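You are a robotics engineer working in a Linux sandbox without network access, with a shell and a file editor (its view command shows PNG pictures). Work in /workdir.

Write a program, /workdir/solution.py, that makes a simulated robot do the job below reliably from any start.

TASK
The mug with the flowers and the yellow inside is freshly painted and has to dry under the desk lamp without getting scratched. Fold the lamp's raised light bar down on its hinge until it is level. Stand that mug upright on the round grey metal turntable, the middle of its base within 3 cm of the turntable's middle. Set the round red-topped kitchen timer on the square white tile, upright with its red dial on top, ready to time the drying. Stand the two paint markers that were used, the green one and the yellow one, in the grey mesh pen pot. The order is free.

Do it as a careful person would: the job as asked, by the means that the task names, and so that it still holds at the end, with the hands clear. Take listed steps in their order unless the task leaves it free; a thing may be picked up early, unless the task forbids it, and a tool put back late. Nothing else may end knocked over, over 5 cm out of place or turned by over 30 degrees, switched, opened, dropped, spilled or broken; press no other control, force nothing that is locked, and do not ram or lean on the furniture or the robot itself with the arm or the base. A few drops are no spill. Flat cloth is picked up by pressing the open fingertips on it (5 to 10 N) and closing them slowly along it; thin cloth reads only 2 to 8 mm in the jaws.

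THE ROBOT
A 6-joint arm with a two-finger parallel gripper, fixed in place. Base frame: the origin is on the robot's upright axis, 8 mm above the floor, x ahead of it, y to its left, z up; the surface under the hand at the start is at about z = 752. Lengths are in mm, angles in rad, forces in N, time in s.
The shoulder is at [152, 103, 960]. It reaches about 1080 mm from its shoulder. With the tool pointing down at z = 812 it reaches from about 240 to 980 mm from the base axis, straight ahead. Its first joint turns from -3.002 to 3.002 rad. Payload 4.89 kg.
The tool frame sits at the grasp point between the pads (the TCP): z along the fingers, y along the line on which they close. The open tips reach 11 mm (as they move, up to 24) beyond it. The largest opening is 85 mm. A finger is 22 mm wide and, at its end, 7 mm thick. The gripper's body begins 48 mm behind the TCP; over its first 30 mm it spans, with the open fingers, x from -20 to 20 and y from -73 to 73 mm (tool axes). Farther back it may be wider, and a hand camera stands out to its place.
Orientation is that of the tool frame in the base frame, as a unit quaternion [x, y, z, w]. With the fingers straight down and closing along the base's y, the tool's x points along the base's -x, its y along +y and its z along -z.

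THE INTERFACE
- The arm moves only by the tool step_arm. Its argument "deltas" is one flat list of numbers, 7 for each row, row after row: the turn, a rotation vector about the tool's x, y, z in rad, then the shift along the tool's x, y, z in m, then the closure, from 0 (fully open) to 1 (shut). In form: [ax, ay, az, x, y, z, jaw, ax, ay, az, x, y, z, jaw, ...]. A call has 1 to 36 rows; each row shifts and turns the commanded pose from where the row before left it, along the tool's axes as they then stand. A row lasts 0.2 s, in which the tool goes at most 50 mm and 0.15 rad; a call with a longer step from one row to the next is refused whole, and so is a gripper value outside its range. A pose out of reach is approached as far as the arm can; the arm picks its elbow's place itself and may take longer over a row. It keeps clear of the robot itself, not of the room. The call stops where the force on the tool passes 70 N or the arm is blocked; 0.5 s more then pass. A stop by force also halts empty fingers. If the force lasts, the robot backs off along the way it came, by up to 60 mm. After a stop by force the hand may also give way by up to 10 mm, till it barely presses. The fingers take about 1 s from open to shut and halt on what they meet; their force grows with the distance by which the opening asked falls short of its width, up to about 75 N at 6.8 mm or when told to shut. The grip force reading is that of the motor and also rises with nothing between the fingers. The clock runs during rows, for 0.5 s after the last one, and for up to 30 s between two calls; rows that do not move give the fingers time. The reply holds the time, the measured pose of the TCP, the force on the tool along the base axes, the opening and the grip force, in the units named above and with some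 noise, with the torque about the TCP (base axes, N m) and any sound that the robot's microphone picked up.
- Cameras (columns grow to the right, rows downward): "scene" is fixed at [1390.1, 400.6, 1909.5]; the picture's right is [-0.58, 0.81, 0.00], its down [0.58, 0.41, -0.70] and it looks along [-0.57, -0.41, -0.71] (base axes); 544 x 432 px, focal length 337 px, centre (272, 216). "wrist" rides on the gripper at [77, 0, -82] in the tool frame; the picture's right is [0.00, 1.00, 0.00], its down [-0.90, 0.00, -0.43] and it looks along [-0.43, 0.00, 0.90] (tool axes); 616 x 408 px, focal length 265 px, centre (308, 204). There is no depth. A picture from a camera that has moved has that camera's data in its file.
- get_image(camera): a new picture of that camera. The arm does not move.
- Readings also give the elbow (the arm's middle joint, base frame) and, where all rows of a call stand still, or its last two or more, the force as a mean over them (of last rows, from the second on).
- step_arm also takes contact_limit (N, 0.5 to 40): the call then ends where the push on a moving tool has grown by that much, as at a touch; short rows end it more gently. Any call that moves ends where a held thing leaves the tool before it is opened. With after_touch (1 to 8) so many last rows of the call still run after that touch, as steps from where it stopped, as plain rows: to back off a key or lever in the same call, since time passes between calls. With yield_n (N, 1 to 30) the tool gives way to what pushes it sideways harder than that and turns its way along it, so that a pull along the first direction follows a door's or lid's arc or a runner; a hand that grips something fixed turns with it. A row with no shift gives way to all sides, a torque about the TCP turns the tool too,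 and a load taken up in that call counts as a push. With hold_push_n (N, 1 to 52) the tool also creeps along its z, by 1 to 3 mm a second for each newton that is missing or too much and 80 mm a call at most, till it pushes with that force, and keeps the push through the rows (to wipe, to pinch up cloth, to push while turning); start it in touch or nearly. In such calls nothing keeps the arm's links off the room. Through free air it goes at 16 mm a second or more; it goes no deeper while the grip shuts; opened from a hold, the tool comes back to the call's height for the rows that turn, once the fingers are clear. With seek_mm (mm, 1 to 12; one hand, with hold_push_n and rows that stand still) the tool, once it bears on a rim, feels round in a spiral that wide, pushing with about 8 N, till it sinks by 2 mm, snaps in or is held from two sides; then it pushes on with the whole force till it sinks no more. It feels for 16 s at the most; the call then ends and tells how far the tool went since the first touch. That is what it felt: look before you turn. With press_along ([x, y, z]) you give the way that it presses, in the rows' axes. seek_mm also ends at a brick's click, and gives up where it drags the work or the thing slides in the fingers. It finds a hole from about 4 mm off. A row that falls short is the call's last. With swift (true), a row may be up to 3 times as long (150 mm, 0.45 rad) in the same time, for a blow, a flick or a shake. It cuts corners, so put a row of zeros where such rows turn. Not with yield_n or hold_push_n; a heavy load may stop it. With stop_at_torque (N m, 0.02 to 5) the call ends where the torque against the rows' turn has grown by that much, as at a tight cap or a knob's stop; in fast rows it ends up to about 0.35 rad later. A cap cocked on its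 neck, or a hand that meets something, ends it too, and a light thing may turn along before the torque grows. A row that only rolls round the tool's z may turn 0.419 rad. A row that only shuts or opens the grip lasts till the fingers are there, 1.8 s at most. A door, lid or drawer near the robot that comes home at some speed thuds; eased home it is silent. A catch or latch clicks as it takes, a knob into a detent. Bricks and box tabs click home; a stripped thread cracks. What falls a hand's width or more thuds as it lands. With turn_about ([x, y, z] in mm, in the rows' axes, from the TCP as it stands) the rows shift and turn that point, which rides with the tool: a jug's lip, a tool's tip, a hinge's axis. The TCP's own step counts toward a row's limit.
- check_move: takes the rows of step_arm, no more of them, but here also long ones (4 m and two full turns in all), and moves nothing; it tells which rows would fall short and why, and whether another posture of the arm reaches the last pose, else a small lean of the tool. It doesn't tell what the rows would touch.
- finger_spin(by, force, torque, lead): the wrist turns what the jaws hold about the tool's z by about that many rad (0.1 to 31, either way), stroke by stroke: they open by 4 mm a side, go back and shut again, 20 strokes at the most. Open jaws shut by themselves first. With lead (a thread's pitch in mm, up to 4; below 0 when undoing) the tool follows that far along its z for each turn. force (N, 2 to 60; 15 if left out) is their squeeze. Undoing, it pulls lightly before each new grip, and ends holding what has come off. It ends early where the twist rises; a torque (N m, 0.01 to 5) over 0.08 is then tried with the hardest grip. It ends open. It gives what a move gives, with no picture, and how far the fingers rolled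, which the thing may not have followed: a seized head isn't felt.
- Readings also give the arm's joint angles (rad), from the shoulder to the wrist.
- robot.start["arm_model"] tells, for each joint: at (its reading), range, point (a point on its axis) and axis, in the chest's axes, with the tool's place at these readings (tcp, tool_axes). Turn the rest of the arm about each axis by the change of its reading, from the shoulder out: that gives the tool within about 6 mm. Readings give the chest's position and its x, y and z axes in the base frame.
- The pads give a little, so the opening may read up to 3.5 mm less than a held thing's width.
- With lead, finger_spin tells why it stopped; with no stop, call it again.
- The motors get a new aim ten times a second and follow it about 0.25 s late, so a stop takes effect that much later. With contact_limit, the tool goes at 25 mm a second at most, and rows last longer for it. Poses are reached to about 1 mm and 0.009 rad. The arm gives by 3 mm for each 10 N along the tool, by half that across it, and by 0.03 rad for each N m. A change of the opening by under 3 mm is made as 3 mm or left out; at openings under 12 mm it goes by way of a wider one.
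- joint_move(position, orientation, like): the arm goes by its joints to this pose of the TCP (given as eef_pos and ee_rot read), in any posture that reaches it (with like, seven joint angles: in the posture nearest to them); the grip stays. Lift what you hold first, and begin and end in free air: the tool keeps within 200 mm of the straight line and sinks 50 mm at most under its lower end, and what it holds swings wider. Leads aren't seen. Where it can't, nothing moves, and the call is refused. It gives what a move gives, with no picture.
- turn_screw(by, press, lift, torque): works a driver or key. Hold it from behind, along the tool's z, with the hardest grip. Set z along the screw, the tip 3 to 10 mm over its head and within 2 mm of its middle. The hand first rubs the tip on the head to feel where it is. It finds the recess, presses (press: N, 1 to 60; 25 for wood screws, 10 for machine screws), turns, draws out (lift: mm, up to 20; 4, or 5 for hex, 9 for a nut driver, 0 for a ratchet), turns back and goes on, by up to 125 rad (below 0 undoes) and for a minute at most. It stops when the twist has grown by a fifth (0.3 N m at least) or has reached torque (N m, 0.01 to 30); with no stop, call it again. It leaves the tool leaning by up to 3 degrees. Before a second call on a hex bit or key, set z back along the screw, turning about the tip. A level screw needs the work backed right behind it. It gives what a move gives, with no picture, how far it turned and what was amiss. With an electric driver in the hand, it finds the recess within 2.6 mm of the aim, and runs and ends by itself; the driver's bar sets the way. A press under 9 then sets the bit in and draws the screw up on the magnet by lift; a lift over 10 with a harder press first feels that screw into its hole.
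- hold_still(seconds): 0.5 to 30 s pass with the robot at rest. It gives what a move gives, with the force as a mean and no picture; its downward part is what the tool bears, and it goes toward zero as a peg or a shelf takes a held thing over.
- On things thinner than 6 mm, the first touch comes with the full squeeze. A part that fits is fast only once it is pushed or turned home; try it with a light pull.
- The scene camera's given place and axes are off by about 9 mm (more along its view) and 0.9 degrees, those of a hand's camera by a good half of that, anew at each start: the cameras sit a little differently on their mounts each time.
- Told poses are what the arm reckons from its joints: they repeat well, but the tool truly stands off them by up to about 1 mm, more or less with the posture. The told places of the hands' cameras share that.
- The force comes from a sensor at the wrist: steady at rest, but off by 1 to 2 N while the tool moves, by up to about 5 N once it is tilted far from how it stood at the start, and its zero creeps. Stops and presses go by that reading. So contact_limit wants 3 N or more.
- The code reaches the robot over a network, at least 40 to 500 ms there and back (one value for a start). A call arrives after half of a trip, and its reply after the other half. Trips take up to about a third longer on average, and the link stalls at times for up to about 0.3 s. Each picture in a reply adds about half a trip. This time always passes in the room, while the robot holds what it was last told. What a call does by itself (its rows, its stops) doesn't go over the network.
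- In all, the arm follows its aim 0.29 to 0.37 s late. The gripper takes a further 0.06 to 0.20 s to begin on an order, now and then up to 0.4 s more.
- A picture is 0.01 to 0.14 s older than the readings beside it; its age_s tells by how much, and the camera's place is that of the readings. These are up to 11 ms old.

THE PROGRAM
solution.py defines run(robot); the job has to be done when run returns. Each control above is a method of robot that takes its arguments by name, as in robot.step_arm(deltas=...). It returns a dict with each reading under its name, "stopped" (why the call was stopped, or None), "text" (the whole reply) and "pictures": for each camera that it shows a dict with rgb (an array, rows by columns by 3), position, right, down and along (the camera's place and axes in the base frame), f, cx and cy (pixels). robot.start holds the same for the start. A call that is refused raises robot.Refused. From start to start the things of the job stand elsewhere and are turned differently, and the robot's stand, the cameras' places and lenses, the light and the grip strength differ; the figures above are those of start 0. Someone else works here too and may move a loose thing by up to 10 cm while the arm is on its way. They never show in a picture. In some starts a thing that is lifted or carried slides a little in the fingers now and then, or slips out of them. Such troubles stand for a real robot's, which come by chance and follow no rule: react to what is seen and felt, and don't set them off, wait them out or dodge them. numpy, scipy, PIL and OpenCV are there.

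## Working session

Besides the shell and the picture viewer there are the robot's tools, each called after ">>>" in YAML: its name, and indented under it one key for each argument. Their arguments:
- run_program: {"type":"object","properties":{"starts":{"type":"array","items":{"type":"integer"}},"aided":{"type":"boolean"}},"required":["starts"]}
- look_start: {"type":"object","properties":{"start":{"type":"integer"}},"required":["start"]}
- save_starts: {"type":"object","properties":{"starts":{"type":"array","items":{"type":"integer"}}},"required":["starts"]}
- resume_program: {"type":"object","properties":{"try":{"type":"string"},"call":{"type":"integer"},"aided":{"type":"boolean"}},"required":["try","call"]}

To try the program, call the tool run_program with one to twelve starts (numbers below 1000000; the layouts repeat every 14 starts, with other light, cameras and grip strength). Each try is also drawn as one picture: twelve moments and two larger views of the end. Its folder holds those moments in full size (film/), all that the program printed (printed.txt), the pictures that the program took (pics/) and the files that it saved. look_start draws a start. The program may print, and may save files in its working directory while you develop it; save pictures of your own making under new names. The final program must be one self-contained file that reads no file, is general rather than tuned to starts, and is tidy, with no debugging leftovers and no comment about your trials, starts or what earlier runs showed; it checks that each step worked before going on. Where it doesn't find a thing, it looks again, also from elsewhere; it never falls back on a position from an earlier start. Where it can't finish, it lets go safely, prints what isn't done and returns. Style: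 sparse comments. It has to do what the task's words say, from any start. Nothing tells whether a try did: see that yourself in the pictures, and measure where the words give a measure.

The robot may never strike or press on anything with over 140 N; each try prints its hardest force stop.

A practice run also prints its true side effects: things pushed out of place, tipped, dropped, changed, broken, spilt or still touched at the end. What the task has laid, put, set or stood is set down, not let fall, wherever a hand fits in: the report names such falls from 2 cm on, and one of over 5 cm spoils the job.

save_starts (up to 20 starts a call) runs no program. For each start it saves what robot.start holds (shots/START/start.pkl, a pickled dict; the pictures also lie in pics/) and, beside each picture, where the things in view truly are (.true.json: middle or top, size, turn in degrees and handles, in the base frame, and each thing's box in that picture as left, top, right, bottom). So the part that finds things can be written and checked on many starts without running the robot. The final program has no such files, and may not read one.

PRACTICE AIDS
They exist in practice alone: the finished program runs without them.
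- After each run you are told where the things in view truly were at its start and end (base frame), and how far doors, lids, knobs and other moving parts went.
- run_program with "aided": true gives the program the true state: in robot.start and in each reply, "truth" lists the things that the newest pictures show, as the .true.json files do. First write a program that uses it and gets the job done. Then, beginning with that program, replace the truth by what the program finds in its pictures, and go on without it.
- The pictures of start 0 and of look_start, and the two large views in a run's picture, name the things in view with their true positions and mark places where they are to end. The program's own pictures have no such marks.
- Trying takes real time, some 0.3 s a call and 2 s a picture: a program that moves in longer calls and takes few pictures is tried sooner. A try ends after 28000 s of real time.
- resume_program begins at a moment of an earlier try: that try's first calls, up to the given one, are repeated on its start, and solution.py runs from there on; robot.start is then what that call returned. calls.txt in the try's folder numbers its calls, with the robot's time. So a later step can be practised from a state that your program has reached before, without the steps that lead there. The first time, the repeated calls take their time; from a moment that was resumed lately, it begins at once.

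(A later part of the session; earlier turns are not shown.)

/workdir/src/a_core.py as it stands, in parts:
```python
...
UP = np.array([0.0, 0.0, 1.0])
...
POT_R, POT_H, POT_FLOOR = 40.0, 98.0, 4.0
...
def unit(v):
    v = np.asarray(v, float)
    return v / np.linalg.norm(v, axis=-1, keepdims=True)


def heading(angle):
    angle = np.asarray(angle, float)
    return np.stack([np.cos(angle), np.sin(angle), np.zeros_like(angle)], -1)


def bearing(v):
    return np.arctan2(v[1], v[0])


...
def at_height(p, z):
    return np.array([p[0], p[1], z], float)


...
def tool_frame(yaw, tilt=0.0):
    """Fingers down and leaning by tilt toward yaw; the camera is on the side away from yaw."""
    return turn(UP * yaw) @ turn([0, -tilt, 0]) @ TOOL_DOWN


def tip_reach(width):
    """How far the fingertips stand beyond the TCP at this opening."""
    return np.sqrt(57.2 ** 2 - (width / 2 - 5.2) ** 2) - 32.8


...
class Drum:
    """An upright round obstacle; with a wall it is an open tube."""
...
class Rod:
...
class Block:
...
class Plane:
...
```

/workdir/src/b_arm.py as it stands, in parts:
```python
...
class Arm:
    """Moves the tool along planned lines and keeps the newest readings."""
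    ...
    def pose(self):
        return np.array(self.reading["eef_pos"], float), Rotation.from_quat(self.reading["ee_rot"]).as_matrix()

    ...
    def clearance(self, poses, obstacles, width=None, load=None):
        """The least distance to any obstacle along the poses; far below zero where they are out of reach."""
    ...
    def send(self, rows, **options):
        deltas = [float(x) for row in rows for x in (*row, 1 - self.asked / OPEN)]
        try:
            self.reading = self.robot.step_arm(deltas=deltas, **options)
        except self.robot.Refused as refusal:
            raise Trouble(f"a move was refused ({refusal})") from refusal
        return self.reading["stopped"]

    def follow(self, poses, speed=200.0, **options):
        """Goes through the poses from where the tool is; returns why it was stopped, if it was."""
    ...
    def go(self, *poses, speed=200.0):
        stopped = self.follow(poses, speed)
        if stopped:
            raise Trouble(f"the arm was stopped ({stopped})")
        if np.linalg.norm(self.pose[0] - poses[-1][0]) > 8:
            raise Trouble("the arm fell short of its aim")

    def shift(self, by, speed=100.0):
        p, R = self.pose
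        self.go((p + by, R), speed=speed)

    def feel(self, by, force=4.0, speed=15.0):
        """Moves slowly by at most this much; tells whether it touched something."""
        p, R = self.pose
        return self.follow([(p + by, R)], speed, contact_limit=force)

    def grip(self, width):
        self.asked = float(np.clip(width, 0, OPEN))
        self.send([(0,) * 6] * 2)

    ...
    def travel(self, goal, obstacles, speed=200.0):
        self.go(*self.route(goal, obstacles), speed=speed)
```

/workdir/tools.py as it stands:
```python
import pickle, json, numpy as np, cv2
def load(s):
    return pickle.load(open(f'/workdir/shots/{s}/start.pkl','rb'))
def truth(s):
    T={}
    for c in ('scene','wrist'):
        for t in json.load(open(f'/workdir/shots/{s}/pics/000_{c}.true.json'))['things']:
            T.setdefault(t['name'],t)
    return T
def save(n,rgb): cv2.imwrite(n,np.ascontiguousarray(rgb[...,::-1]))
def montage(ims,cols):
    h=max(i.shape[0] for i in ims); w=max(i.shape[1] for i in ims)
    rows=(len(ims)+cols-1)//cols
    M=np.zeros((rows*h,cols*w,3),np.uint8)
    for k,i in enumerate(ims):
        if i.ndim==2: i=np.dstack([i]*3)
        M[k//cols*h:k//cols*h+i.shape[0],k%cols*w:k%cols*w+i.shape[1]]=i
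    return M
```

>>> run_program:
  starts: [0]
  aided: true

```text
start 0: the program crashed; ended at 77 s after 52 calls; force stops 0; side effects: none; picture: runs/004_start0/film.png
truly, at the start (base frame, mm): light bar of the lamp middle [792.0, -369.0, 1280.0], turned to 60.0 degrees (shut 0.0, open 60.0); daisy mug middle [924.0, 400.0, 800.0], turned -135.0 degrees; middle of the banding wheel top [904.0, 141.0, 814.0], turned -135.0 degrees; kitchen timer middle [660.0, -301.0, 769.0], turned -103.0 degrees; test tile middle [743.0, 37.0, 755.0], turned 32.0 degrees; new green paint marker middle [542.0, 82.0, 758.0], turned -135.0 degrees; pen pot middle [464.0, -149.0, 801.0], turned 88.0 degrees; yellow paint marker middle [627.0, 166.0, 758.0], turned -135.0 degrees
truly, at the end (base frame, mm): light bar of the lamp middle [792.0, -369.0, 1280.0], turned to 60.0 degrees (shut 0.0, open 60.0); daisy mug middle [924.0, 400.0, 800.0], turned -135.0 degrees; middle of the banding wheel top [904.0, 141.0, 814.0], turned -135.0 degrees; kitchen timer middle [660.0, -301.0, 769.0], turned -103.0 degrees; test tile middle [743.0, 37.0, 755.0], turned 32.0 degrees; new green paint marker middle [475.0, -145.0, 818.0], turned -165.0 degrees; pen pot middle [464.0, -149.0, 801.0], turned 88.0 degrees; yellow paint marker middle [627.0, 168.0, 758.0], turned -135.0 degrees; cap of the yellow marker middle [589.0, 206.0, 758.0], turned -135.0 degrees; wheel head middle [904.0, 141.0, 808.0], turned to -0.0 degrees (shut 0.0, open 360.0); banding wheel middle [904.0, 141.0, 772.0], turned -135.0 degrees; cap of the black marker middle [852.0, 3.0, 758.0], turned -109.0 degrees; sponge middle [640.0, -133.0, 768.0]; red paint marker middle [892.0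, -96.0, 758.0], turned -31.0 degrees
truly, parts that move: light bar of the lamp turns from 0 (shut) to 60 (open) degrees: 60 at the start, 60 to 60 on the way, 60 at the end; dial turns from 0 (shut) to 355 (open) degrees: 0 at the start, 0 to 0 on the way, 0 at the end; lamp switch turns from -10 (shut) to 10 (open) degrees: 10 at the start, 10 to 10 on the way, 10 at the end; wheel head turns from 0 (shut) to 360 (open) degrees: -0 at the start, -0 to -0 on the way, -0 at the end
': -165.0, 'tilt': 5, 'foot_top_z': [756.0, 880.0]}
    {'name': 'pen pot', 'centre': [464.0, -149.0, 801.0], 'yaw': 88.0, 'tilt': 0, 'foot_top_z': [752.0, 850.0]}
open t 58.7 p [ 483.2 -175.3  118. ] w 22.3 gf 0.1 F [0.3, -0.2, 1.1] T [-0.11, 0.06, 0.08] None
    {'name': 'new green paint marker', 'centre': [475.0, -145.0, 818.0], 'yaw': -165.0, 'tilt': 1, 'foot_top_z': [756.0, 880.0]}
    {'name': 'pen pot', 'centre': [464.0, -149.0, 801.0], 'yaw': 88.0, 'tilt': 0, 'foot_top_z': [752.0, 850.0]}
    {'name': 'new green paint marker', 'centre': [475.0, -145.0, 818.0], 'yaw': -165.0, 'tilt': 0, 'foot_top_z': [756.0, 880.0]}
    {'name': 'pen pot', 'centre': [464.0, -149.0, 801.0], 'yaw': 88.0, 'tilt': 0, 'foot_top_z': [752.0, 850.0]}
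    {'name': 'yellow paint marker', 'centre': [627.0, 166.0, 758.0], 'yaw': -135.0, 'tilt': 90, 'foot_top_z': [752.0, 764.0]}
pre t 69.6 p [587.5 205.2  34.5] w 36.5 gf 0.1 F [-2.4, 0.0, -0.1] T [0.03, -0.29, 0.15] None
stopped in row 5: the force on the tool changed by as much as was asked; the commanded pose now lies on the row's line, as far along as the tool got
touch t 71.4 p [587.6 205.3  24.5] w 36.5 gf 0.1 F [-2.9, -0.1, 0.2] T [0.01, -0.35, 0.19] stopped in row 5: the force on the tool changed by as much as was asked; the commanded pose now lies on the row's line, as far along as the tool got
corner z 0.07205339380129772
still t 72.5 p [587.6 205.2  24.6] w 36.5 gf 0.0 F [-2.6, -0.1, 0.0] T [0.04, -0.29, 0.17] None
backed t 73.5 p [587.8 205.3  26.8] w 36.5 gf 0.0 F [-2.6, 0.1, -0.8] T [-0.01, -0.33, 0.12] None
gripped t 75.4 p [587.8 205.3  26.9] w 12.7 gf 74.4 F [-2.6, 0.1, -0.3] T [0.03, -0.31, 0.13] None
    {'name': 'yellow paint marker', 'centre': [627.0, 166.0, 758.0], 'yaw': -135.0, 'tilt': 90, 'foot_top_z': [752.0, 764.0]}
Traceback (most recent call last):
  File "solution.py", line 370, in run
    arm.shift(UP*40); show('lifted'); look(n)
    ~~~~~~~~~^^^^^^^
  File "solution.py", line 291, in shift
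    self.go((p + by, R), speed=speed)
    ~~~~~~~^^^^^^^^^^^^^^^^^^^^^^^^^^
  File "solution.py", line 285, in go
    raise Trouble(f"the arm was stopped ({stopped})")
<run_path>.Trouble: the arm was stopped (stopped in row 2: the held thing left the tool; the commanded pose is now the measured one)
```

```bash
cd /workdir; cut -c1-220 runs/004_start0/printed.txt | head -42; cat >> tools.py <<'E'
import glob,os
def runpics(run,cam='wrist'):
    out=[]
    for f in sorted(glob.glob(f'/workdir/runs/{run}*/pics/*_{cam}.png')):
        j=json.load(open(f[:-4]+'.json')); d={k:(np.array(v) if isinstance(v,list) else v) for k,v in j.items()}
        d['rgb']=cv2.imread(f)[...,::-1].copy(); d['name']=os.path.basename(f)[:-4]; out.append(d)
    return out
def sheet(run,idx,cols=3,k=1.0,out='/workdir/tmp/a.png'):
    P=runpics(run); ims=[]
    for i in idx:
        im=cv2.resize(P[i]['rgb'],None,fx=k,fy=k,interpolation=cv2.INTER_AREA); cv2.putText(im,f"{i}:{P[i]['name']}",(3,14),0,0.5,(0,0,255),1); ims.append(im)
    save(out,montage(ims,cols))
E
python3 -c "
from tools import *
print(len(runpics('004')))
sheet('004',[9,10,11,12,13,14,15,16,17],3,0.8)"
```

```text
grip 60 t 24.6 p [544.4  10.4 289.1] w 60.5 gf 0.1 F [0.3, 0.7, -0.2] T [-0.09, 0.06, 0.02] None
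grip 36 t 26.3 p [544.4  10.4 289.1] w 36.5 gf 0.1 F [0.2, 0.4, -0.2] T [-0.05, 0.04, 0.02] None
grip 20 t 27.9 p [544.4  10.4 289.1] w 20.4 gf 0.0 F [-0.1, 0.5, -0.3] T [-0.05, 0.0, 0.03] None
grip 0 t 29.4 p [544.4  10.4 289.1] w 0.0 gf 56.1 F [0.1, 0.5, -0.1] T [-0.05, 0.02, 0.03] None
grip 36 t 31.2 p [544.4  10.4 289.1] w 36.0 gf 0.1 F [0.3, 0.5, -0.4] T [-0.06, 0.06, 0.02] None
    {'name': 'new green paint marker', 'centre': [542.0, 82.0, 758.0], 'yaw': -135.0, 'tilt': 90, 'foot_top_z': [752.0, 764.0]}
pre t 37.4 p [504.9 119.8  34.6] w 36.0 gf 0.0 F [-2.0, 0.0, -0.4] T [0.0, -0.26, 0.09] None
stopped in row 5: the force on the tool changed by as much as was asked; the commanded pose now lies on the row's line, as far along as the tool got
touch t 39.1 p [504.8 119.7  25. ] w 36.0 gf 0.2 F [-1.9, 0.0, 0.6] T [-0.02, -0.24, 0.11] stopped in row 5: the force on the tool changed by as much as was asked; the commanded pose now lies on the row's line, as far al
corner z -0.11095454884593892
still t 40.2 p [504.8 119.7  25. ] w 36.0 gf 0.3 F [-2.2, 0.0, 0.0] T [0.0, -0.25, 0.11] None
backed t 41.2 p [504.7 119.6  27.1] w 36.0 gf 0.1 F [-1.8, 0.0, -0.7] T [0.0, -0.26, 0.08] None
gripped t 43.2 p [504.7 119.7  27.1] w 12.7 gf 75.2 F [-1.7, 0.1, -0.4] T [0.01, -0.23, 0.08] None
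    {'name': 'new green paint marker', 'centre': [542.0, 82.0, 758.0], 'yaw': -136.0, 'tilt': 90, 'foot_top_z': [752.0, 765.0]}
lifted t 44.5 p [504.4 119.5  67.7] w 12.7 gf 74.6 F [-1.9, 0.1, -1.2] T [-0.03, -0.26, 0.06] None
    {'name': 'new green paint marker', 'centre': [542.0, 82.0, 799.0], 'yaw': -136.0, 'tilt': 90, 'foot_top_z': [793.0, 806.0]}
insert (8.338880812243175, 3.3388808122431746, np.float64(-1.3215926535897946))
above t 50.9 p [ 485.2 -176.4  238.4] w 12.7 gf 74.4 F [0.1, -0.1, 1.0] T [-0.13, 0.04, 0.08] None
    {'name': 'new green paint marker', 'centre': [478.0, -151.0, 940.0], 'yaw': -165.0, 'tilt': 6, 'foot_top_z': [877.0, 1002.0]}
    {'name': 'pen pot', 'centre': [464.0, -149.0, 801.0], 'yaw': 88.0, 'tilt': 0, 'foot_top_z': [752.0, 850.0]}
in t 54.2 p [ 483.1 -175.   127.7] w 12.7 gf 74.9 F [0.5, -0.2, 0.9] T [-0.11, 0.08, 0.11] None
stopped in row 5: the force on the tool changed by as much as was asked; the commanded pose now lies on the row's line, as far along as the tool got
floor t 56.1 p [ 483.2 -175.3  116.7] w 12.7 gf 74.5 F [0.2, -0.4, 2.6] T [-0.08, 0.05, 0.08] stopped in row 5: the force on the tool changed by as much as was asked; the commanded pose now lies on the row's line, as far
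foot [11.67297525  5.12656663  4.33809421]
    {'name': 'new green paint marker', 'centre': [477.0, -150.0, 818.0], 'yaw': -165.0, 'tilt': 5, 'foot_top_z': [756.0, 880.0]}
    {'name': 'pen pot', 'centre': [464.0, -149.0, 801.0], 'yaw': 88.0, 'tilt': 0, 'foot_top_z': [752.0, 850.0]}
open t 58.7 p [ 483.2 -175.3  118. ] w 22.3 gf 0.1 F [0.3, -0.2, 1.1] T [-0.11, 0.06, 0.08] None
    {'name': 'new green paint marker', 'centre': [475.0, -145.0, 818.0], 'yaw': -165.0, 'tilt': 1, 'foot_top_z': [756.0, 880.0]}
    {'name': 'pen pot', 'centre': [464.0, -149.0, 801.0], 'yaw': 88.0, 'tilt': 0, 'foot_top_z': [752.0, 850.0]}
    {'name': 'new green paint marker', 'centre': [475.0, -145.0, 818.0], 'yaw': -165.0, 'tilt': 0, 'foot_top_z': [756.0, 880.0]}
    {'name': 'pen pot', 'centre': [464.0, -149.0, 801.0], 'yaw': 88.0, 'tilt': 0, 'foot_top_z': [752.0, 850.0]}
    {'name': 'yellow paint marker', 'centre': [627.0, 166.0, 758.0], 'yaw': -135.0, 'tilt': 90, 'foot_top_z': [752.0, 764.0]}
pre t 69.6 p [587.5 205.2  34.5] w 36.5 gf 0.1 F [-2.4, 0.0, -0.1] T [0.03, -0.29, 0.15] None
stopped in row 5: the force on the tool changed by as much as was asked; the commanded pose now lies on the row's line, as far along as the tool got
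touch t 71.4 p [587.6 205.3  24.5] w 36.5 gf 0.1 F [-2.9, -0.1, 0.2] T [0.01, -0.35, 0.19] stopped in row 5: the force on the tool changed by as much as was asked; the commanded pose now lies on the row's line, as far al
corner z 0.07205339380129772
still t 72.5 p [587.6 205.2  24.6] w 36.5 gf 0.0 F [-2.6, -0.1, 0.0] T [0.04, -0.29, 0.17] None
backed t 73.5 p [587.8 205.3  26.8] w 36.5 gf 0.0 F [-2.6, 0.1, -0.8] T [-0.01, -0.33, 0.12] None
gripped t 75.4 p [587.8 205.3  26.9] w 12.7 gf 74.4 F [-2.6, 0.1, -0.3] T [0.03, -0.31, 0.13] None
    {'name': 'yellow paint marker', 'centre': [627.0, 166.0, 758.0], 'yaw': -135.0, 'tilt': 90, 'foot_top_z': [752.0, 764.0]}
Traceback (most recent call last):
18
```

View /workdir/tmp/a.png

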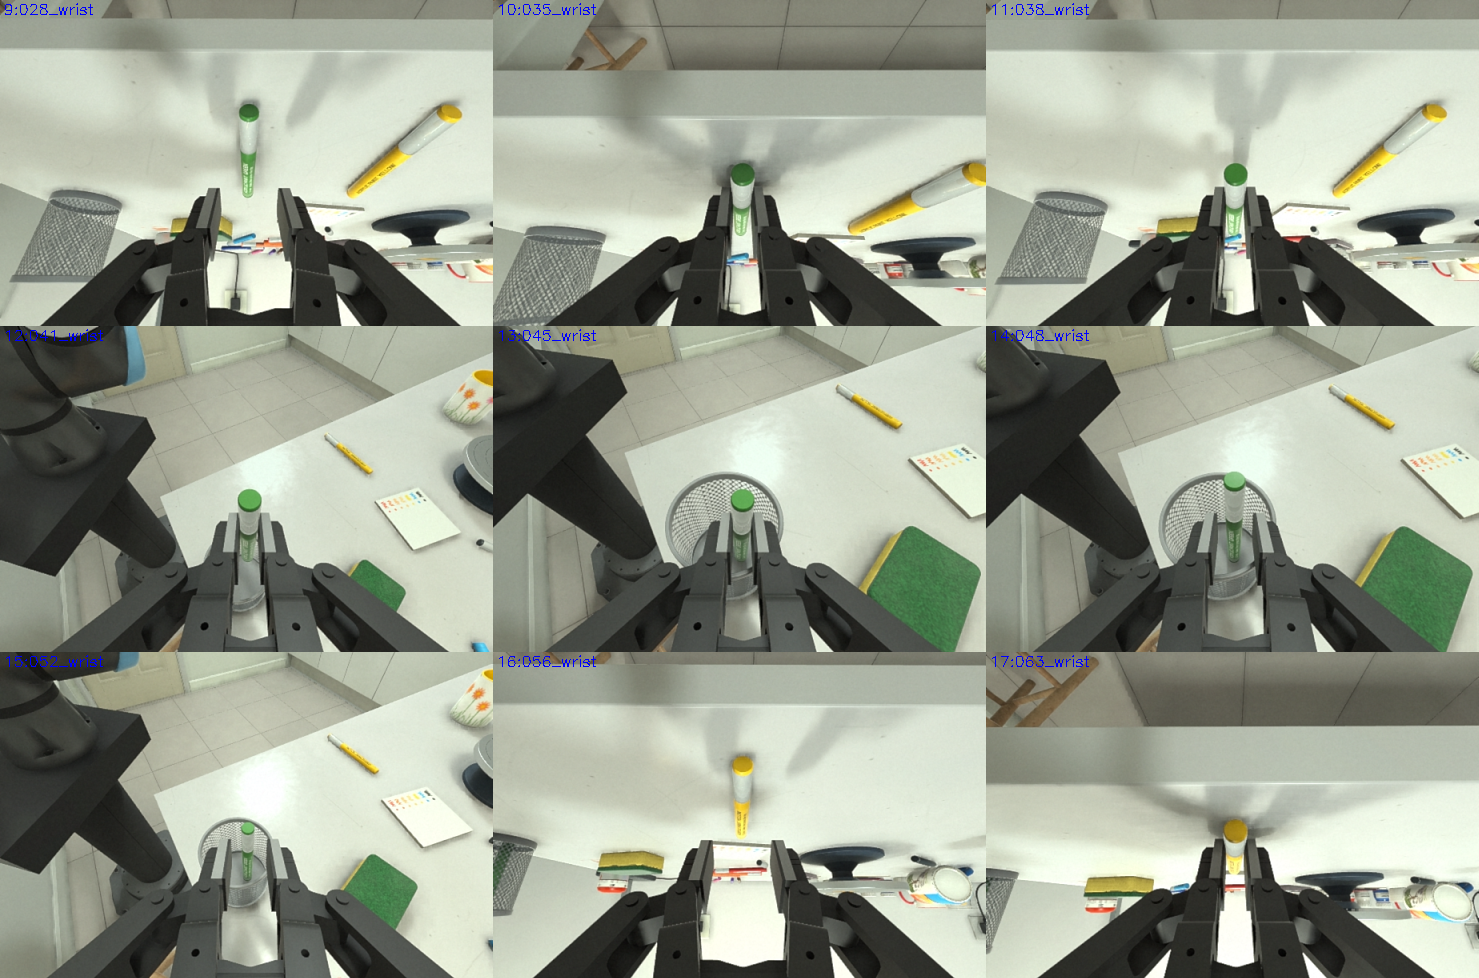

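```bash
cd /workdir; cat > src/x_common.py <<'E'

class Aid:
    def __init__(s,robot):
        s.robot=robot; s.arm=Arm(robot); s.T={}; s.upd(robot.start)
        s.zt=s.T['test tile']['foot_top_z'][0]
        L=s.T['light bar of the lamp']; s.piv=np.array(L['pivot']); s.ax=unit(L['axis']); s.fw=np.cross(UP,s.ax)
    def upd(s,r):
        for t in r.get('truth',[]): s.T[t['name']]=t
    def c(s,n): return np.array(s.T[n].get('centre',s.T[n].get('top')),float)
    def show(s,m):
        r=s.arm.reading; print(m,'t',r['t'],'p',np.round(s.arm.pose[0]-UP*s.zt,1),'w',r['grip_width'],'gf',r['grasp_force'],'F',r['contact_force'],'T',r['torque'],(r['stopped'] or '')[:50], r.get('sound',''))
    def look(s,*names):
        r=s.robot.get_image(camera='wrist'); s.upd(r)
        for n in names: print('   ',[v for k,v in s.T[n].items() if k in('name','centre','yaw','tilt','foot_top_z','now')])
    def obst(s,skip=()):
        c,zt,piv=s.c,s.zt,s.piv
        O={'table':Plane(UP*zt,UP),'pot':Drum(c('pen pot')+UP*49,POT_R,3),'timer':Drum(c('kitchen timer')+UP*41,31),'mug':Drum(c('daisy mug')+UP*48,65),
           'wheel':Drum(c('middle of the banding wheel'),90),'pole':Rod(at_height(piv,zt),piv,20),'bar':Rod(piv,piv+330*(s.fw*.5+UP*.866),25)}
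        return [o for k,o in O.items() if k not in skip]
E
cat > src/x_exp2.py <<'E'

def run(robot):
    A=Aid(robot); arm=A.arm; c=A.c; zt=A.zt; show=A.show; look=A.look; T=A.T
    n='yellow paint marker'
    for al,w,back in ((42,0,2.5),(42,0,2.5),(42,9,2.5),(42,0,1.5),(35,0,2.5),(35,9,2.5),(28,0,2.5),(28,9,2.5),(20,0,2.5),(28,0,4),(28,9,4)):
        print('=====',al,w,back)
        al=np.radians(al); arm.grip(36)
        yaw=np.radians(T[n]['yaw']+90); d=heading(yaw); R=tool_frame(yaw,al)
        p=at_height(c(n)-d*(62-16),zt+1)-R@np.array([11,0,tip_reach(12)])
        arm.travel((p+UP*8,R),A.obst()); arm.feel(-UP*14,5); arm.shift(UP*back)
        arm.grip(w); show('gripped'); p,R=arm.pose
        st=arm.follow([(p+UP*15,R)],100); show('lifted'); look(n)
        if not st:
            arm.follow([(p+UP*15+d*-30,R),(p+UP*15,R)],200); show('moved'); look(n)
            arm.follow([(p,R)],50)
        arm.grip(36); arm.shift(UP*30); look(n)
E
cat src/a_core.py src/b_arm.py src/x_common.py src/x_exp2.py > solution.py
```

```text
(no output)
```

>>> run_program:
  starts: [0]
  aided: true

```text
start 0: the program ran to its end; ended at 151 s after 140 calls; force stops 0; side effects: none; picture: runs/005_start0/film.png
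truly, at the start (base frame, mm): light bar of the lamp middle [792.0, -369.0, 1280.0], turned to 60.0 degrees (shut 0.0, open 60.0); daisy mug middle [924.0, 400.0, 800.0], turned -135.0 degrees; middle of the banding wheel top [904.0, 141.0, 814.0], turned -135.0 degrees; kitchen timer middle [660.0, -301.0, 769.0], turned -103.0 degrees; test tile middle [743.0, 37.0, 755.0], turned 32.0 degrees; new green paint marker middle [542.0, 82.0, 758.0], turned -135.0 degrees; pen pot middle [464.0, -149.0, 801.0], turned 88.0 degrees; yellow paint marker middle [627.0, 166.0, 758.0], turned -135.0 degrees
truly, at the end (base frame, mm): light bar of the lamp middle [792.0, -369.0, 1280.0], turned to 60.0 degrees (shut 0.0, open 60.0); daisy mug middle [924.0, 400.0, 800.0], turned -135.0 degrees; middle of the banding wheel top [904.0, 141.0, 814.0], turned -135.0 degrees; kitchen timer middle [660.0, -301.0, 769.0], turned -103.0 degrees; test tile middle [743.0, 37.0, 755.0], turned 32.0 degrees; new green paint marker middle [542.0, 82.0, 758.0], turned -135.0 degrees; pen pot middle [464.0, -149.0, 801.0], turned 88.0 degrees; yellow paint marker middle [628.0, 169.0, 758.0], turned -136.0 degrees; cap of the yellow marker middle [590.0, 208.0, 758.0], turned -136.0 degrees; cap of the green marker middle [504.0, 120.0, 758.0], turned -135.0 degrees; wheel head middle [904.0, 141.0, 808.0], turned to -0.0 degrees (shut 0.0, open 360.0); banding wheel middle [904.0, 141.0, 772.0], turned -135.0 degrees; cap of the black marker middle [852.0, 3.0, 758.0], turned -109.0 degrees; sponge middle [640.0, -133.0, 768.0]; red paint marker middle [892.0, -96.0, 758.0], turned -31.0 degrees; cap of the red marker middle [863.0, -142.0, 758.0], turned -31.0 degrees
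truly, parts that move: light bar of the lamp turns from 0 (shut) to 60 (open) degrees: 60 at the start, 60 to 60 on the way, 60 at the end; wheel head turns from 0 (shut) to 360 (open) degrees: -0 at the start, -0 to -0 on the way, -0 at the end
 [-1.1, 0.0, -0.2] T [0.0, -0.14, 0.03]  
lifted t 93.7 p [593.9 201.1  43. ] w 12.5 gf 74.5 F [-1.5, -0.3, -0.9] T [0.05, -0.22, 0.07]  
    ['yellow paint marker', [628.0, 167.0, 774.0], -135.0, 90, [767.0, 781.0]]
moved t 95.0 p [594.7 200.5  41.6] w 12.5 gf 74.5 F [-1.7, 0.3, -0.5] T [-0.02, -0.19, 0.04]  
    ['yellow paint marker', [629.0, 166.0, 773.0], -135.0, 90, [765.0, 780.0]]
    ['yellow paint marker', [628.0, 168.0, 758.0], -135.0, 90, [752.0, 765.0]]
===== 28 9 2.5
gripped t 106.2 p [594.2 201.7  27.4] w 12.5 gf 28.1 F [-1.4, -0.2, -0.6] T [0.04, -0.19, 0.05]  
lifted t 107.1 p [594.3 201.4  43. ] w 12.5 gf 27.7 F [-1.5, 0.2, -1.3] T [-0.03, -0.24, 0.03]  
    ['yellow paint marker', [628.0, 167.0, 774.0], -136.0, 90, [767.0, 781.0]]
moved t 108.4 p [594.3 201.3  42.8] w 12.5 gf 27.5 F [-1.4, 0.2, -0.8] T [-0.02, -0.2, 0.03]  
    ['yellow paint marker', [628.0, 167.0, 773.0], -136.0, 90, [766.0, 780.0]]
    ['yellow paint marker', [628.0, 167.0, 758.0], -136.0, 90, [751.0, 766.0]]
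===== 20 0 2.5
gripped t 119.6 p [597.3 198.8  27.1] w 12.5 gf 75.1 F [-0.7, 0.1, 0.0] T [0.02, -0.08, 0.0]  
lifted t 120.8 p [597.3 198.8  42.8] w 0.0 gf 30.9 F [-1.0, 0.0, -0.8] T [0.0, -0.18, 0.02] stopped in row 1: the held thing left the tool; th 
    ['yellow paint marker', [628.0, 168.0, 758.0], -136.0, 90, [751.0, 766.0]]
    ['yellow paint marker', [628.0, 168.0, 758.0], -136.0, 90, [751.0, 766.0]]
===== 28 0 4
gripped t 131.0 p [594.9 202.   29.2] w 12.5 gf 74.1 F [-1.3, 0.0, -0.6] T [0.0, -0.18, 0.02]  
lifted t 132.0 p [594.9 202.2  44.4] w 12.5 gf 74.9 F [-1.1, 0.0, -1.1] T [0.01, -0.16, 0.02]  
    ['yellow paint marker', [628.0, 168.0, 774.0], -136.0, 90, [766.0, 781.0]]
moved t 133.3 p [595.3 202.2  44.4] w 12.5 gf 75.1 F [-1.5, 0.3, -0.5] T [-0.02, -0.2, 0.05]  
    ['yellow paint marker', [628.0, 168.0, 774.0], -136.0, 90, [766.0, 781.0]]
    ['yellow paint marker', [628.0, 168.0, 758.0], -136.0, 90, [752.0, 765.0]]
===== 28 9 4
gripped t 144.1 p [595.  202.3  29.5] w 12.7 gf 28.6 F [-1.2, 0.1, -0.5] T [0.0, -0.18, 0.02]  
lifted t 145.1 p [594.6 202.2  44.1] w 12.7 gf 28.5 F [-1.6, 0.0, -1.1] T [-0.02, -0.25, 0.04]  
    ['yellow paint marker', [628.0, 168.0, 773.0], -136.0, 90, [766.0, 779.0]]
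moved t 146.4 p [595.2 202.3  44.9] w 12.7 gf 28.2 F [-1.6, 0.3, -0.7] T [-0.04, -0.19, 0.05]  
    ['yellow paint marker', [628.0, 168.0, 774.0], -136.0, 90, [767.0, 780.0]]
    ['yellow paint marker', [628.0, 169.0, 758.0], -136.0, 90, [752.0, 765.0]]
```

```bash
cd /workdir; cut -c1-170 runs/005_start0/printed.txt | sed 's/ F \[.*\] T \[[^]]*\]//; s/yellow paint marker//' | head -100
```

```text
===== 42 0 2.5
gripped t 11.6 p [588.4 204.6  26.4] w 12.7 gf 75.5  
lifted t 12.5 p [588.7 204.2  41.7] w 12.7 gf 74.6  
    ['', [627.0, 166.0, 774.0], -135.0, 90, [768.0, 780.0]]
moved t 13.8 p [588.1 204.6  41.7] w 12.7 gf 74.7  
    ['', [627.0, 166.0, 774.0], -135.0, 90, [767.0, 780.0]]
    ['', [627.0, 166.0, 758.0], -135.0, 90, [752.0, 764.0]]
===== 42 0 2.5
gripped t 24.9 p [589.  204.3  26.6] w 12.7 gf 74.5  
lifted t 25.8 p [589.  204.1  41.9] w 12.7 gf 75.4  
    ['', [627.0, 166.0, 774.0], -135.0, 90, [767.0, 780.0]]
moved t 27.1 p [588.9 204.4  42.2] w 12.7 gf 74.7  
    ['', [627.0, 166.0, 774.0], -135.0, 90, [768.0, 781.0]]
    ['', [627.0, 167.0, 758.0], -135.0, 90, [752.0, 765.0]]
===== 42 9 2.5
gripped t 38.6 p [589.5 205.6  26.4] w 12.7 gf 29.5  
lifted t 39.5 p [589.1 205.6  42. ] w 12.7 gf 29.6  
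    ['', [628.0, 167.0, 774.0], -135.0, 90, [768.0, 780.0]]
moved t 41.0 p [589.6 205.2  41.3] w 12.7 gf 29.3  
    ['', [628.0, 167.0, 773.0], -136.0, 90, [767.0, 779.0]]
    ['', [628.0, 167.0, 758.0], -135.0, 90, [752.0, 765.0]]
===== 42 0 1.5
gripped t 52.0 p [590.  205.   25.4] w 12.7 gf 75.1  
lifted t 52.9 p [590.2 205.2  41. ] w 12.7 gf 74.9  
    ['', [628.0, 167.0, 774.0], -136.0, 90, [767.0, 780.0]]
moved t 54.2 p [589.8 204.2  40.1] w 12.7 gf 74.8  
    ['', [627.0, 166.0, 773.0], -136.0, 90, [767.0, 779.0]]
    ['', [628.0, 168.0, 758.0], -135.0, 90, [751.0, 766.0]]
===== 35 0 2.5
gripped t 65.4 p [591.6 204.2  27.2] w 12.5 gf 74.9  
lifted t 66.3 p [591.8 204.4  42.3] w 12.5 gf 74.5  
    ['', [628.0, 168.0, 774.0], -135.0, 90, [766.0, 781.0]]
moved t 67.7 p [590.8 203.8  42.3] w 12.5 gf 75.1  
    ['', [627.0, 167.0, 774.0], -135.0, 90, [766.0, 781.0]]
    ['', [628.0, 167.0, 758.0], -135.0, 90, [752.0, 765.0]]
===== 35 9 2.5
gripped t 79.2 p [591.8 203.1  27.1] w 12.7 gf 29.3  
lifted t 80.2 p [591.6 203.2  42.3] w 12.7 gf 28.8  
    ['', [628.0, 167.0, 774.0], -135.0, 90, [767.0, 780.0]]
moved t 81.5 p [592.5 203.2  42.4] w 12.7 gf 29.1  
    ['', [629.0, 167.0, 774.0], -135.0, 90, [767.0, 780.0]]
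    ['', [628.0, 167.0, 758.0], -135.0, 90, [752.0, 765.0]]
===== 28 0 2.5
gripped t 92.7 p [594.3 201.1  27.4] w 12.5 gf 75.0  
lifted t 93.7 p [593.9 201.1  43. ] w 12.5 gf 74.5  
    ['', [628.0, 167.0, 774.0], -135.0, 90, [767.0, 781.0]]
moved t 95.0 p [594.7 200.5  41.6] w 12.5 gf 74.5  
    ['', [629.0, 166.0, 773.0], -135.0, 90, [765.0, 780.0]]
    ['', [628.0, 168.0, 758.0], -135.0, 90, [752.0, 765.0]]
===== 28 9 2.5
gripped t 106.2 p [594.2 201.7  27.4] w 12.5 gf 28.1  
lifted t 107.1 p [594.3 201.4  43. ] w 12.5 gf 27.7  
    ['', [628.0, 167.0, 774.0], -136.0, 90, [767.0, 781.0]]
moved t 108.4 p [594.3 201.3  42.8] w 12.5 gf 27.5  
    ['', [628.0, 167.0, 773.0], -136.0, 90, [766.0, 780.0]]
    ['', [628.0, 167.0, 758.0], -136.0, 90, [751.0, 766.0]]
===== 20 0 2.5
gripped t 119.6 p [597.3 198.8  27.1] w 12.5 gf 75.1  
lifted t 120.8 p [597.3 198.8  42.8] w 0.0 gf 30.9 stopped in row 1: the held thing left the tool; th 
    ['', [628.0, 168.0, 758.0], -136.0, 90, [751.0, 766.0]]
    ['', [628.0, 168.0, 758.0], -136.0, 90, [751.0, 766.0]]
===== 28 0 4
gripped t 131.0 p [594.9 202.   29.2] w 12.5 gf 74.1  
lifted t 132.0 p [594.9 202.2  44.4] w 12.5 gf 74.9  
    ['', [628.0, 168.0, 774.0], -136.0, 90, [766.0, 781.0]]
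moved t 133.3 p [595.3 202.2  44.4] w 12.5 gf 75.1  
    ['', [628.0, 168.0, 774.0], -136.0, 90, [766.0, 781.0]]
    ['', [628.0, 168.0, 758.0], -136.0, 90, [752.0, 765.0]]
===== 28 9 4
gripped t 144.1 p [595.  202.3  29.5] w 12.7 gf 28.6  
lifted t 145.1 p [594.6 202.2  44.1] w 12.7 gf 28.5  
    ['', [628.0, 168.0, 773.0], -136.0, 90, [766.0, 779.0]]
moved t 146.4 p [595.2 202.3  44.9] w 12.7 gf 28.2  
    ['', [628.0, 168.0, 774.0], -136.0, 90, [767.0, 780.0]]
    ['', [628.0, 169.0, 758.0], -136.0, 90, [752.0, 765.0]]
```

```bash
cd /workdir; cat > src/x_exp3.py <<'E'

def run(robot):
    A=Aid(robot); arm=A.arm; c=A.c; zt=A.zt; show=A.show; look=A.look; T=A.T; obst=A.obst; piv,ax,fw=A.piv,A.ax,A.fw
    n='kitchen timer'
    for attempt in range(3):
      try:
        arm.grip(85); best=None
        for yaw in np.arange(-2,2,0.2):
            R=tool_frame(yaw); p=at_height(c(n),zt+13+tip_reach(62))
            room=arm.clearance([(p+UP*80,R),(p,R)],obst(('table','timer'))+[Block(at_height(piv,zt)+fw*20,bearing(fw),(60,80,18))])
            sc=min(room,30)-abs(yaw)*3
            if best is None or sc>best[0]: best=(sc,room,yaw,p,R)
        print(best[:3]); p,R=best[3:]
        arm.travel((p+UP*80,R),obst()); look(n); arm.go((p,R),speed=80); show('at timer')
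        arm.grip(55); show('gripped'); look(n); arm.load=np.array([[0,0,-3,36.]])
        arm.shift(UP*40); show('lifted'); look(n)
        q=at_height(c('test tile'),p[2]+6); best=None
        for yaw in np.arange(-2,2,0.2):
            R=tool_frame(yaw); room=arm.clearance([(q+UP*60,R),(q,R)],obst(('table','timer')),width=85)
            sc=min(room,30)-abs(yaw)*3
            if best is None or sc>best[0]: best=(sc,room,yaw,R)
        R=best[3]; print(best[:3])
        arm.travel((q+UP*40,R),obst(('timer',)),150); arm.go((q+UP*5,R),speed=60); arm.feel(-UP*10,4); show('down')
        arm.grip(85); arm.load=None; arm.shift(UP*80); look(n); break
      except Trouble as e:
        print(e); arm.load=None; arm.grip(85); arm.shift(UP*80); look(n)
    n='daisy mug'
    for attempt in range(3):
      try:
        arm.grip(36); m=c(n)-heading(np.radians(T[n]['yaw']+180))*0; yaw=bearing(m)-0.1; tilt=0.55; R=tool_frame(yaw,tilt)
        g=at_height(m+heading(yaw+np.pi/2)*38.7,zt+96-17); p=g-R@np.array([11,0,tip_reach(4)])+heading(yaw)*-4
        print('mug room',arm.clearance([(p+UP*50,R),(p,R)],obst(('mug',))))
        arm.travel((p+UP*70,R),obst()); look(n); import sys
        if '--' : 
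            r=robot.get_image(camera='scene')
        arm.go((p+UP*25,R),speed=60); arm.feel(-UP*25,4,25); show('at mug'); look(n)
        arm.grip(0); show('gripped'); look(n)
        foot=arm.pose[1].T@(at_height(c(n),zt)-arm.pose[0])
        arm.shift(UP*30,50); show('lifted'); look(n); arm.send([(0,)*6]*3); show('still')
        w=c('middle of the banding wheel'); q=w-R@foot
        arm.shift(UP*60); arm.go((q+UP*28,R),speed=100); show('over'); look(n)
        arm.go((q+UP*6,R),speed=50); arm.feel(-UP*14,5); show('down'); look(n)
        arm.grip(30); look(n); arm.shift(UP*60); look(n); break
      except Trouble as e:
        print(e); arm.load=None; arm.grip(36); arm.shift(UP*80); look(n)
    arm.grip(40); n='light bar of the lamp'
    def bar_pose(a,r=240):
        u=fw*np.cos(a)+UP*np.sin(a); x=-u; R=np.c_[x,np.cross(ax,x),ax]
        return piv+u*r-ax*5,R
    p,R=bar_pose(np.radians(60)); print('lamp room',arm.clearance([(p-ax*80,R),(p,R)],obst(('bar',))))
    arm.travel((p-ax*80,R),obst()); look(n); arm.go((p,R),speed=60); show('at bar'); look(n)
    for a in (57,55,52,48,40,30,20,10,3,0,-2,-3,-4,-5):
        st=arm.follow([bar_pose(np.radians(a))],60,contact_limit=15); show(f'bar {a}'); arm.send([(0,)*6]*2); show('   still'); look(n)
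        if st: break
    arm.go(bar_pose(np.radians(a+4))); arm.shift(-ax*80); look(n)
E
cat src/a_core.py src/b_arm.py src/x_common.py src/x_exp3.py > solution.py; python3 -c "
from tools import *
import sys; sys.path.insert(0,'src')
from a_core import *
P=runpics('003'); ims=[]
for i in (7,8):
    p=P[i]; im=cv2.resize(p['rgb'],None,fx=1,fy=1); 
    X=np.array([924,400,848.])+41*heading(np.linspace(0,6.28,60)); d=X-p['position']; u=p['cx']+p['f']*(d@p['right'])/(d@p['along']); v=p['cy']+p['f']*(d@p['down'])/(d@p['along'])
    print(u.min(),u.max(),v.min(),v.max())
    h=cv2.cvtColor(im,cv2.COLOR_RGB2HSV); m=(h[...,1]>150)&(abs(h[...,0]-25.)<8); m[:195]=0; m[270:]=0; m[:,:230]=0; ys,xs=np.nonzero(m); print(xs.min(),xs.max(),ys.min(),ys.max())
"
```

```text
260.61017522424737 356.2611615162442 217.72204179728215 265.9570103042242
254 349 200 251
261.80612157905466 355.5483108584436 226.16230827855742 263.55634340068946
272 365 211 251
```

```bash
cd /workdir; sed -i "s/m=c(n)-heading(np.radians(T\[n\]\['yaw'\]+180))\*0/m=c(n)-heading(np.radians(T[n]['yaw']+180))*21/; s/foot=arm.pose\[1\].T@(at_height(c(n),zt)-arm.pose\[0\])/foot=arm.pose[1].T@(at_height(m,zt)-arm.pose[0])/" src/x_exp3.py; cat src/a_core.py src/b_arm.py src/x_common.py src/x_exp3.py > solution.py
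```

```text
(no output)
```

>>> run_program:
  starts: [0]
  aided: true

```text
start 0: the program ran to its end; ended at 104 s after 86 calls; force stops 0; side effects: lamp tipped; lamp was pushed out of place; picture: runs/006_start0/film.png
truly, at the start (base frame, mm): light bar of the lamp middle [792.0, -369.0, 1280.0], turned to 60.0 degrees (shut 0.0, open 60.0); daisy mug middle [924.0, 400.0, 800.0], turned -135.0 degrees; middle of the banding wheel top [904.0, 141.0, 814.0], turned -135.0 degrees; kitchen timer middle [660.0, -301.0, 769.0], turned -103.0 degrees; test tile middle [743.0, 37.0, 755.0], turned 32.0 degrees; new green paint marker middle [542.0, 82.0, 758.0], turned -135.0 degrees; pen pot middle [464.0, -149.0, 801.0], turned 88.0 degrees; yellow paint marker middle [627.0, 166.0, 758.0], turned -135.0 degrees
truly, at the end (base frame, mm): light bar of the lamp middle [1145.0, -4.0, 817.0], turned to 60.0 degrees (shut 0.0, open 60.0); daisy mug middle [919.0, 159.0, 862.0], turned -135.0 degrees; kitchen timer middle [743.0, 37.0, 775.0], turned -81.0 degrees; test tile middle [743.0, 37.0, 755.0], turned 32.0 degrees; new green paint marker middle [542.0, 82.0, 758.0], turned -135.0 degrees; yellow paint marker middle [627.0, 166.0, 758.0], turned -135.0 degrees; bar lamp middle [909.0, -247.0, 841.0], turned -134.0 degrees; sky blue paint marker middle [802.0, -204.0, 758.0], turned 16.0 degrees; salmon paint marker middle [914.0, -214.0, 758.0], turned -52.0 degrees; orange paint marker middle [922.0, -152.0, 758.0], turned 129.0 degrees; cap of the dark blue marker middle [934.0, -268.0, 758.0], turned 146.0 degrees; red paint marker middle [892.0, -96.0, 758.0], turned -31.0 degrees; bar lamp plug middle [1039.0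, -481.0, 922.0], turned -135.0 degrees; dark blue paint marker middle [903.0, -313.0, 758.0], turned 146.0 degrees; cap of the orange marker middle [964.0, -118.0, 758.0], turned 129.0 degrees; dial middle [743.0, 37.0, 806.0], turned to 0.0 degrees (shut 0.0, open 355.0)
truly, parts that move: light bar of the lamp turns from 0 (shut) to 60 (open) degrees: 60 at the start, 59.2 to 60 on the way, 60 at the end; dial turns from 0 (shut) to 355 (open) degrees: 0 at the start, 0 to 0 on the way, 0 at the end; lamp switch turns from -10 (shut) to 10 (open) degrees: 10 at the start, 10 to 10 on the way, 10 at the end; wheel head turns from 0 (shut) to 360 (open) degrees: -0 at the start, -0 to 0.8 on the way, 0.6 at the end
ill t 72.9 p [ 861.4 -294.7  539.2] w 40.1 gf 0.8 F [-6.7, 1.1, 0.4] T [0.13, -0.03, 0.46]  
    ['light bar of the lamp', [843.0, -319.0, 1272.0], 59.7]
bar 30 t 75.8 p [ 877.1 -277.5  504.4] w 40.1 gf 0.3 F [-7.0, 1.2, 0.8] T [0.15, 0.01, 0.52]  
   still t 77.0 p [ 877.1 -277.6  504.6] w 40.1 gf 0.5 F [-6.9, 0.7, 0.5] T [0.15, 0.0, 0.54]  
    ['light bar of the lamp', [874.0, -289.0, 1261.0], 59.5]
bar 20 t 79.8 p [ 890.  -265.2  467.5] w 40.1 gf 0.0 F [-6.6, 1.1, 0.7] T [0.16, 0.02, 0.54]  
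   still t 81.0 p [ 889.9 -265.3  467.7] w 40.1 gf 0.3 F [-6.6, 0.9, 0.4] T [0.17, 0.01, 0.54]  
    ['light bar of the lamp', [905.0, -258.0, 1247.0], 59.5]
bar 10 t 83.9 p [ 897.9 -258.1  426.2] w 40.1 gf 0.1 F [-6.4, 1.2, 0.2] T [0.17, 0.03, 0.54]  
   still t 85.1 p [ 897.8 -258.2  426.4] w 40.1 gf 0.0 F [-6.1, 1.1, -0.1] T [0.16, 0.01, 0.51]  
    ['light bar of the lamp', [952.0, -212.0, 1217.0], 59.4]
bar 3 t 87.5 p [ 900.  -255.3  397.6] w 40.1 gf 0.1 F [-6.2, 1.7, -0.2] T [0.16, 0.0, 0.51]  
   still t 88.6 p [ 900.  -255.4  397.6] w 40.1 gf 0.2 F [-6.4, 1.6, -0.4] T [0.18, 0.02, 0.51]  
    ['light bar of the lamp', [974.0, -190.0, 1198.0], 59.4]
bar 0 t 90.5 p [ 900.7 -254.7  384.8] w 40.1 gf 0.5 F [-5.6, 1.3, -0.2] T [0.17, 0.01, 0.51]  
   still t 91.7 p [ 900.7 -254.7  384.8] w 40.1 gf 0.1 F [-5.8, 1.2, -0.5] T [0.17, 0.01, 0.51]  
    ['light bar of the lamp', [984.0, -180.0, 1189.0], 59.3]
bar -2 t 93.0 p [ 900.2 -254.8  376.3] w 40.1 gf 0.3 F [-6.1, 1.6, -0.1] T [0.19, 0.02, 0.51]  
   still t 94.2 p [ 900.2 -254.8  376.3] w 40.1 gf 0.4 F [-6.2, 1.5, -0.7] T [0.2, 0.02, 0.49]  
    ['light bar of the lamp', [990.0, -174.0, 1183.0], 59.3]
bar -3 t 95.3 p [ 900.  -254.7  372.7] w 40.1 gf 0.2 F [-6.1, 2.1, 0.3] T [0.19, 0.03, 0.5]  
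   still t 96.4 p [ 900.  -254.7  372.6] w 40.1 gf 0.2 F [-6.2, 2.1, 0.4] T [0.21, 0.05, 0.49]  
    ['light bar of the lamp', [992.0, -172.0, 1181.0], 59.3]
bar -4 t 97.5 p [ 900.2 -255.9  368.1] w 40.1 gf 0.3 F [-6.1, 1.5, -0.3] T [0.15, -0.03, 0.56]  
   still t 98.7 p [ 900.3 -255.8  368.1] w 40.1 gf 0.2 F [-6.3, 1.5, -0.4] T [0.16, -0.01, 0.54]  
    ['light bar of the lamp', [993.0, -171.0, 1180.0], 59.3]
bar -5 t 99.8 p [ 899.7 -256.1  364.3] w 40.1 gf 0.1 F [-5.9, 2.0, -0.2] T [0.16, -0.02, 0.47]  
   still t 101.0 p [ 899.6 -256.2  364.3] w 40.1 gf 1.1 F [-5.6, 1.8, -0.4] T [0.15, -0.02, 0.45]  
    ['light bar of the lamp', [994.0, -170.0, 1179.0], 59.2]
    ['light bar of the lamp', [1145.0, -4.0, 817.0], 60.0]
```

```bash
cd /workdir; cut -c1-190 runs/006_start0/printed.txt | head -40
```

```text
(np.float64(28.799999999999997), 33.25016679832416, np.float64(-0.40000000000000036))
    ['kitchen timer', [660.0, -301.0, 769.0], -103.0, 0, [752.0, 786.0]]
at timer t 8.5 p [ 660.3 -301.1   31.3] w 85.2 gf 0.1 F [0.2, 0.2, 0.1] T [-0.03, 0.05, 0.02]  
gripped t 10.4 p [ 660.3 -301.1   31.5] w 61.2 gf 57.1 F [-0.1, 0.3, 0.2] T [-0.04, 0.01, 0.0]  
    ['kitchen timer', [660.0, -301.0, 769.0], -103.0, 0, [752.0, 787.0]]
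lifted t 11.7 p [ 660.2 -300.9   71.1] w 61.2 gf 57.1 F [-0.1, 0.0, -1.8] T [0.0, 0.0, -0.03]  
    ['kitchen timer', [660.0, -301.0, 809.0], -103.0, 0, [791.0, 826.0]]
(np.float64(30.0), 61.065616189756014, np.float64(-4.440892098500626e-16))
down t 18.8 p [743.4  36.9  37.5] w 61.2 gf 57.8 F [0.0, 0.4, 0.2] T [-0.06, -0.03, 0.01] stopped in row 4: the force on the tool changed by 
    ['kitchen timer', [743.0, 37.0, 775.0], -81.0, 0, [758.0, 792.0]]
mug room 81.32294809698105
    ['daisy mug', [924.0, 400.0, 800.0], -135.0, 0, [752.0, 848.0]]
at mug t 31.6 p [891.7 420.5 105.2] w 36.5 gf 0.0 F [-0.1, -1.8, -0.3] T [0.23, -0.03, 0.12]  
    ['daisy mug', [924.0, 400.0, 800.0], -135.0, 0, [752.0, 848.0]]
gripped t 33.8 p [891.6 420.5 105.3] w 6.7 gf 74.3 F [-0.5, -1.5, -0.3] T [0.41, 0.06, 0.14]  
    ['daisy mug', [925.0, 401.0, 801.0], -134.0, 1, [751.0, 850.0]]
lifted t 35.3 p [891.3 419.9 135.4] w 6.7 gf 74.7 F [0.0, -1.4, -3.8] T [0.28, 0.04, 0.08]  
    ['daisy mug', [925.0, 400.0, 831.0], -134.0, 2, [781.0, 881.0]]
still t 36.8 p [891.2 420.1 135.4] w 6.7 gf 74.5 F [-0.1, -1.8, -3.6] T [0.33, 0.05, 0.11]  
over t 42.3 p [887.2 177.7 195.6] w 6.7 gf 75.1 F [-0.3, -1.1, -3.5] T [0.25, 0.07, 0.07]  
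    ['daisy mug', [921.0, 158.0, 891.0], -134.0, 2, [841.0, 941.0]]
down t 45.4 p [885.9 176.9 167.5] w 6.7 gf 74.1 F [-0.4, -1.9, -2.4] T [0.32, 0.01, 0.14] stopped in row 5: the force on the tool changed by 
    ['daisy mug', [919.0, 157.0, 863.0], -134.0, 2, [812.0, 913.0]]
    ['daisy mug', [919.0, 159.0, 862.0], -135.0, 0, [814.0, 910.0]]
    ['daisy mug', [919.0, 159.0, 862.0], -135.0, 0, [814.0, 910.0]]
lamp room 145.8473070654414
    ['light bar of the lamp', [792.0, -369.0, 1280.0], 60.0]
at bar t 57.9 p [ 814.9 -339.6  593.2] w 40.1 gf 0.1 F [-6.5, 1.6, -0.1] T [0.12, -0.03, 0.47]  
    ['light bar of the lamp', [792.0, -369.0, 1280.0], 60.0]
bar 57 t 59.3 p [ 823.  -331.   585.8] w 40.1 gf 0.1 F [-6.5, 1.3, 0.1] T [0.16, 0.0, 0.51]  
   still t 60.5 p [ 823.  -331.3  585.7] w 40.1 gf 0.2 F [-6.4, 1.1, -0.3] T [0.09, -0.06, 0.52]  
    ['light bar of the lamp', [792.0, -369.0, 1280.0], 60.0]
bar 55 t 61.8 p [ 827.2 -326.6  581.7] w 40.1 gf 0.3 F [-7.0, 0.8, 1.1] T [0.14, -0.02, 0.47]  
   still t 63.0 p [ 827.2 -326.7  581.6] w 40.1 gf 0.1 F [-7.3, 0.9, 0.8] T [0.14, -0.03, 0.48]  
    ['light bar of the lamp', [797.0, -364.0, 1280.0], 59.9]
bar 52 t 64.9 p [ 835.1 -320.4  573.9] w 40.1 gf 0.1 F [-7.2, 1.1, 0.8] T [0.13, -0.03, 0.48]  
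   still t 66.0 p [ 835.  -320.4  573.9] w 40.1 gf 0.2 F [-7.1, 1.0, 0.5] T [0.17, 0.0, 0.49]  
    ['light bar of the lamp', [806.0, -355.0, 1279.0], 59.9]
bar 48 t 68.0 p [ 843.5 -310.   563.8] w 40.1 gf 0.8 F [-7.3, 0.6, 0.9] T [0.13, -0.04, 0.56]  
   still t 69.1 p [ 843.3 -310.1  563.8] w 40.1 gf 0.6 F [-7.3, 0.6, 0.2] T [0.13, -0.04, 0.53]  
```

```bash
cd /workdir; cat > src/x_exp4.py <<'E'

def run(robot):
    A=Aid(robot); arm=A.arm; c=A.c; zt=A.zt; show=A.show; T=A.T; obst=A.obst; piv,ax,fw=A.piv,A.ax,A.fw
    n='light bar of the lamp'
    def look():
        A.look(); print('     now',T[n]['now'],'pivot',np.round((np.array(T[n]['pivot'])-piv)@np.c_[fw,ax,UP],1),T[n]['axis'])
    def fo(m):
        r=arm.reading; print(m,'w',r['grip_width'],'F',np.round(np.array(r['contact_force'])@np.c_[fw,ax,UP],1),'T',np.round(np.array(r['torque'])@np.c_[fw,ax,UP],2),r['stopped'])
    def bar_pose(a,r=180):
        u=fw*np.cos(a)+UP*np.sin(a); x=-u; R=np.c_[x,np.cross(ax,x),ax]
        return piv+u*r-ax*8,R
    arm.grip(40)
    p,R=bar_pose(np.radians(60))
    arm.travel((p-ax*80,R),obst()); arm.go((p,R),speed=60); arm.send([(0,)*6]*2); fo('at bar'); look()
    arm.grip(0); arm.send([(0,)*6]*2); fo('gripped'); look()
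    for a in (57,54,50,44,37,30,20,10,5,2,0,-1,-2):
        st=arm.follow([bar_pose(np.radians(a))],40); fo(f'bar {a}'); arm.send([(0,)*6]*2); fo('   still'); look()
        if st or np.linalg.norm(np.array(T[n]['pivot'])-piv)>25: break
    arm.grip(40); look(); arm.shift(-ax*80); look()
E
cat src/a_core.py src/b_arm.py src/x_common.py src/x_exp4.py > solution.py
```

```text
(no output)
```

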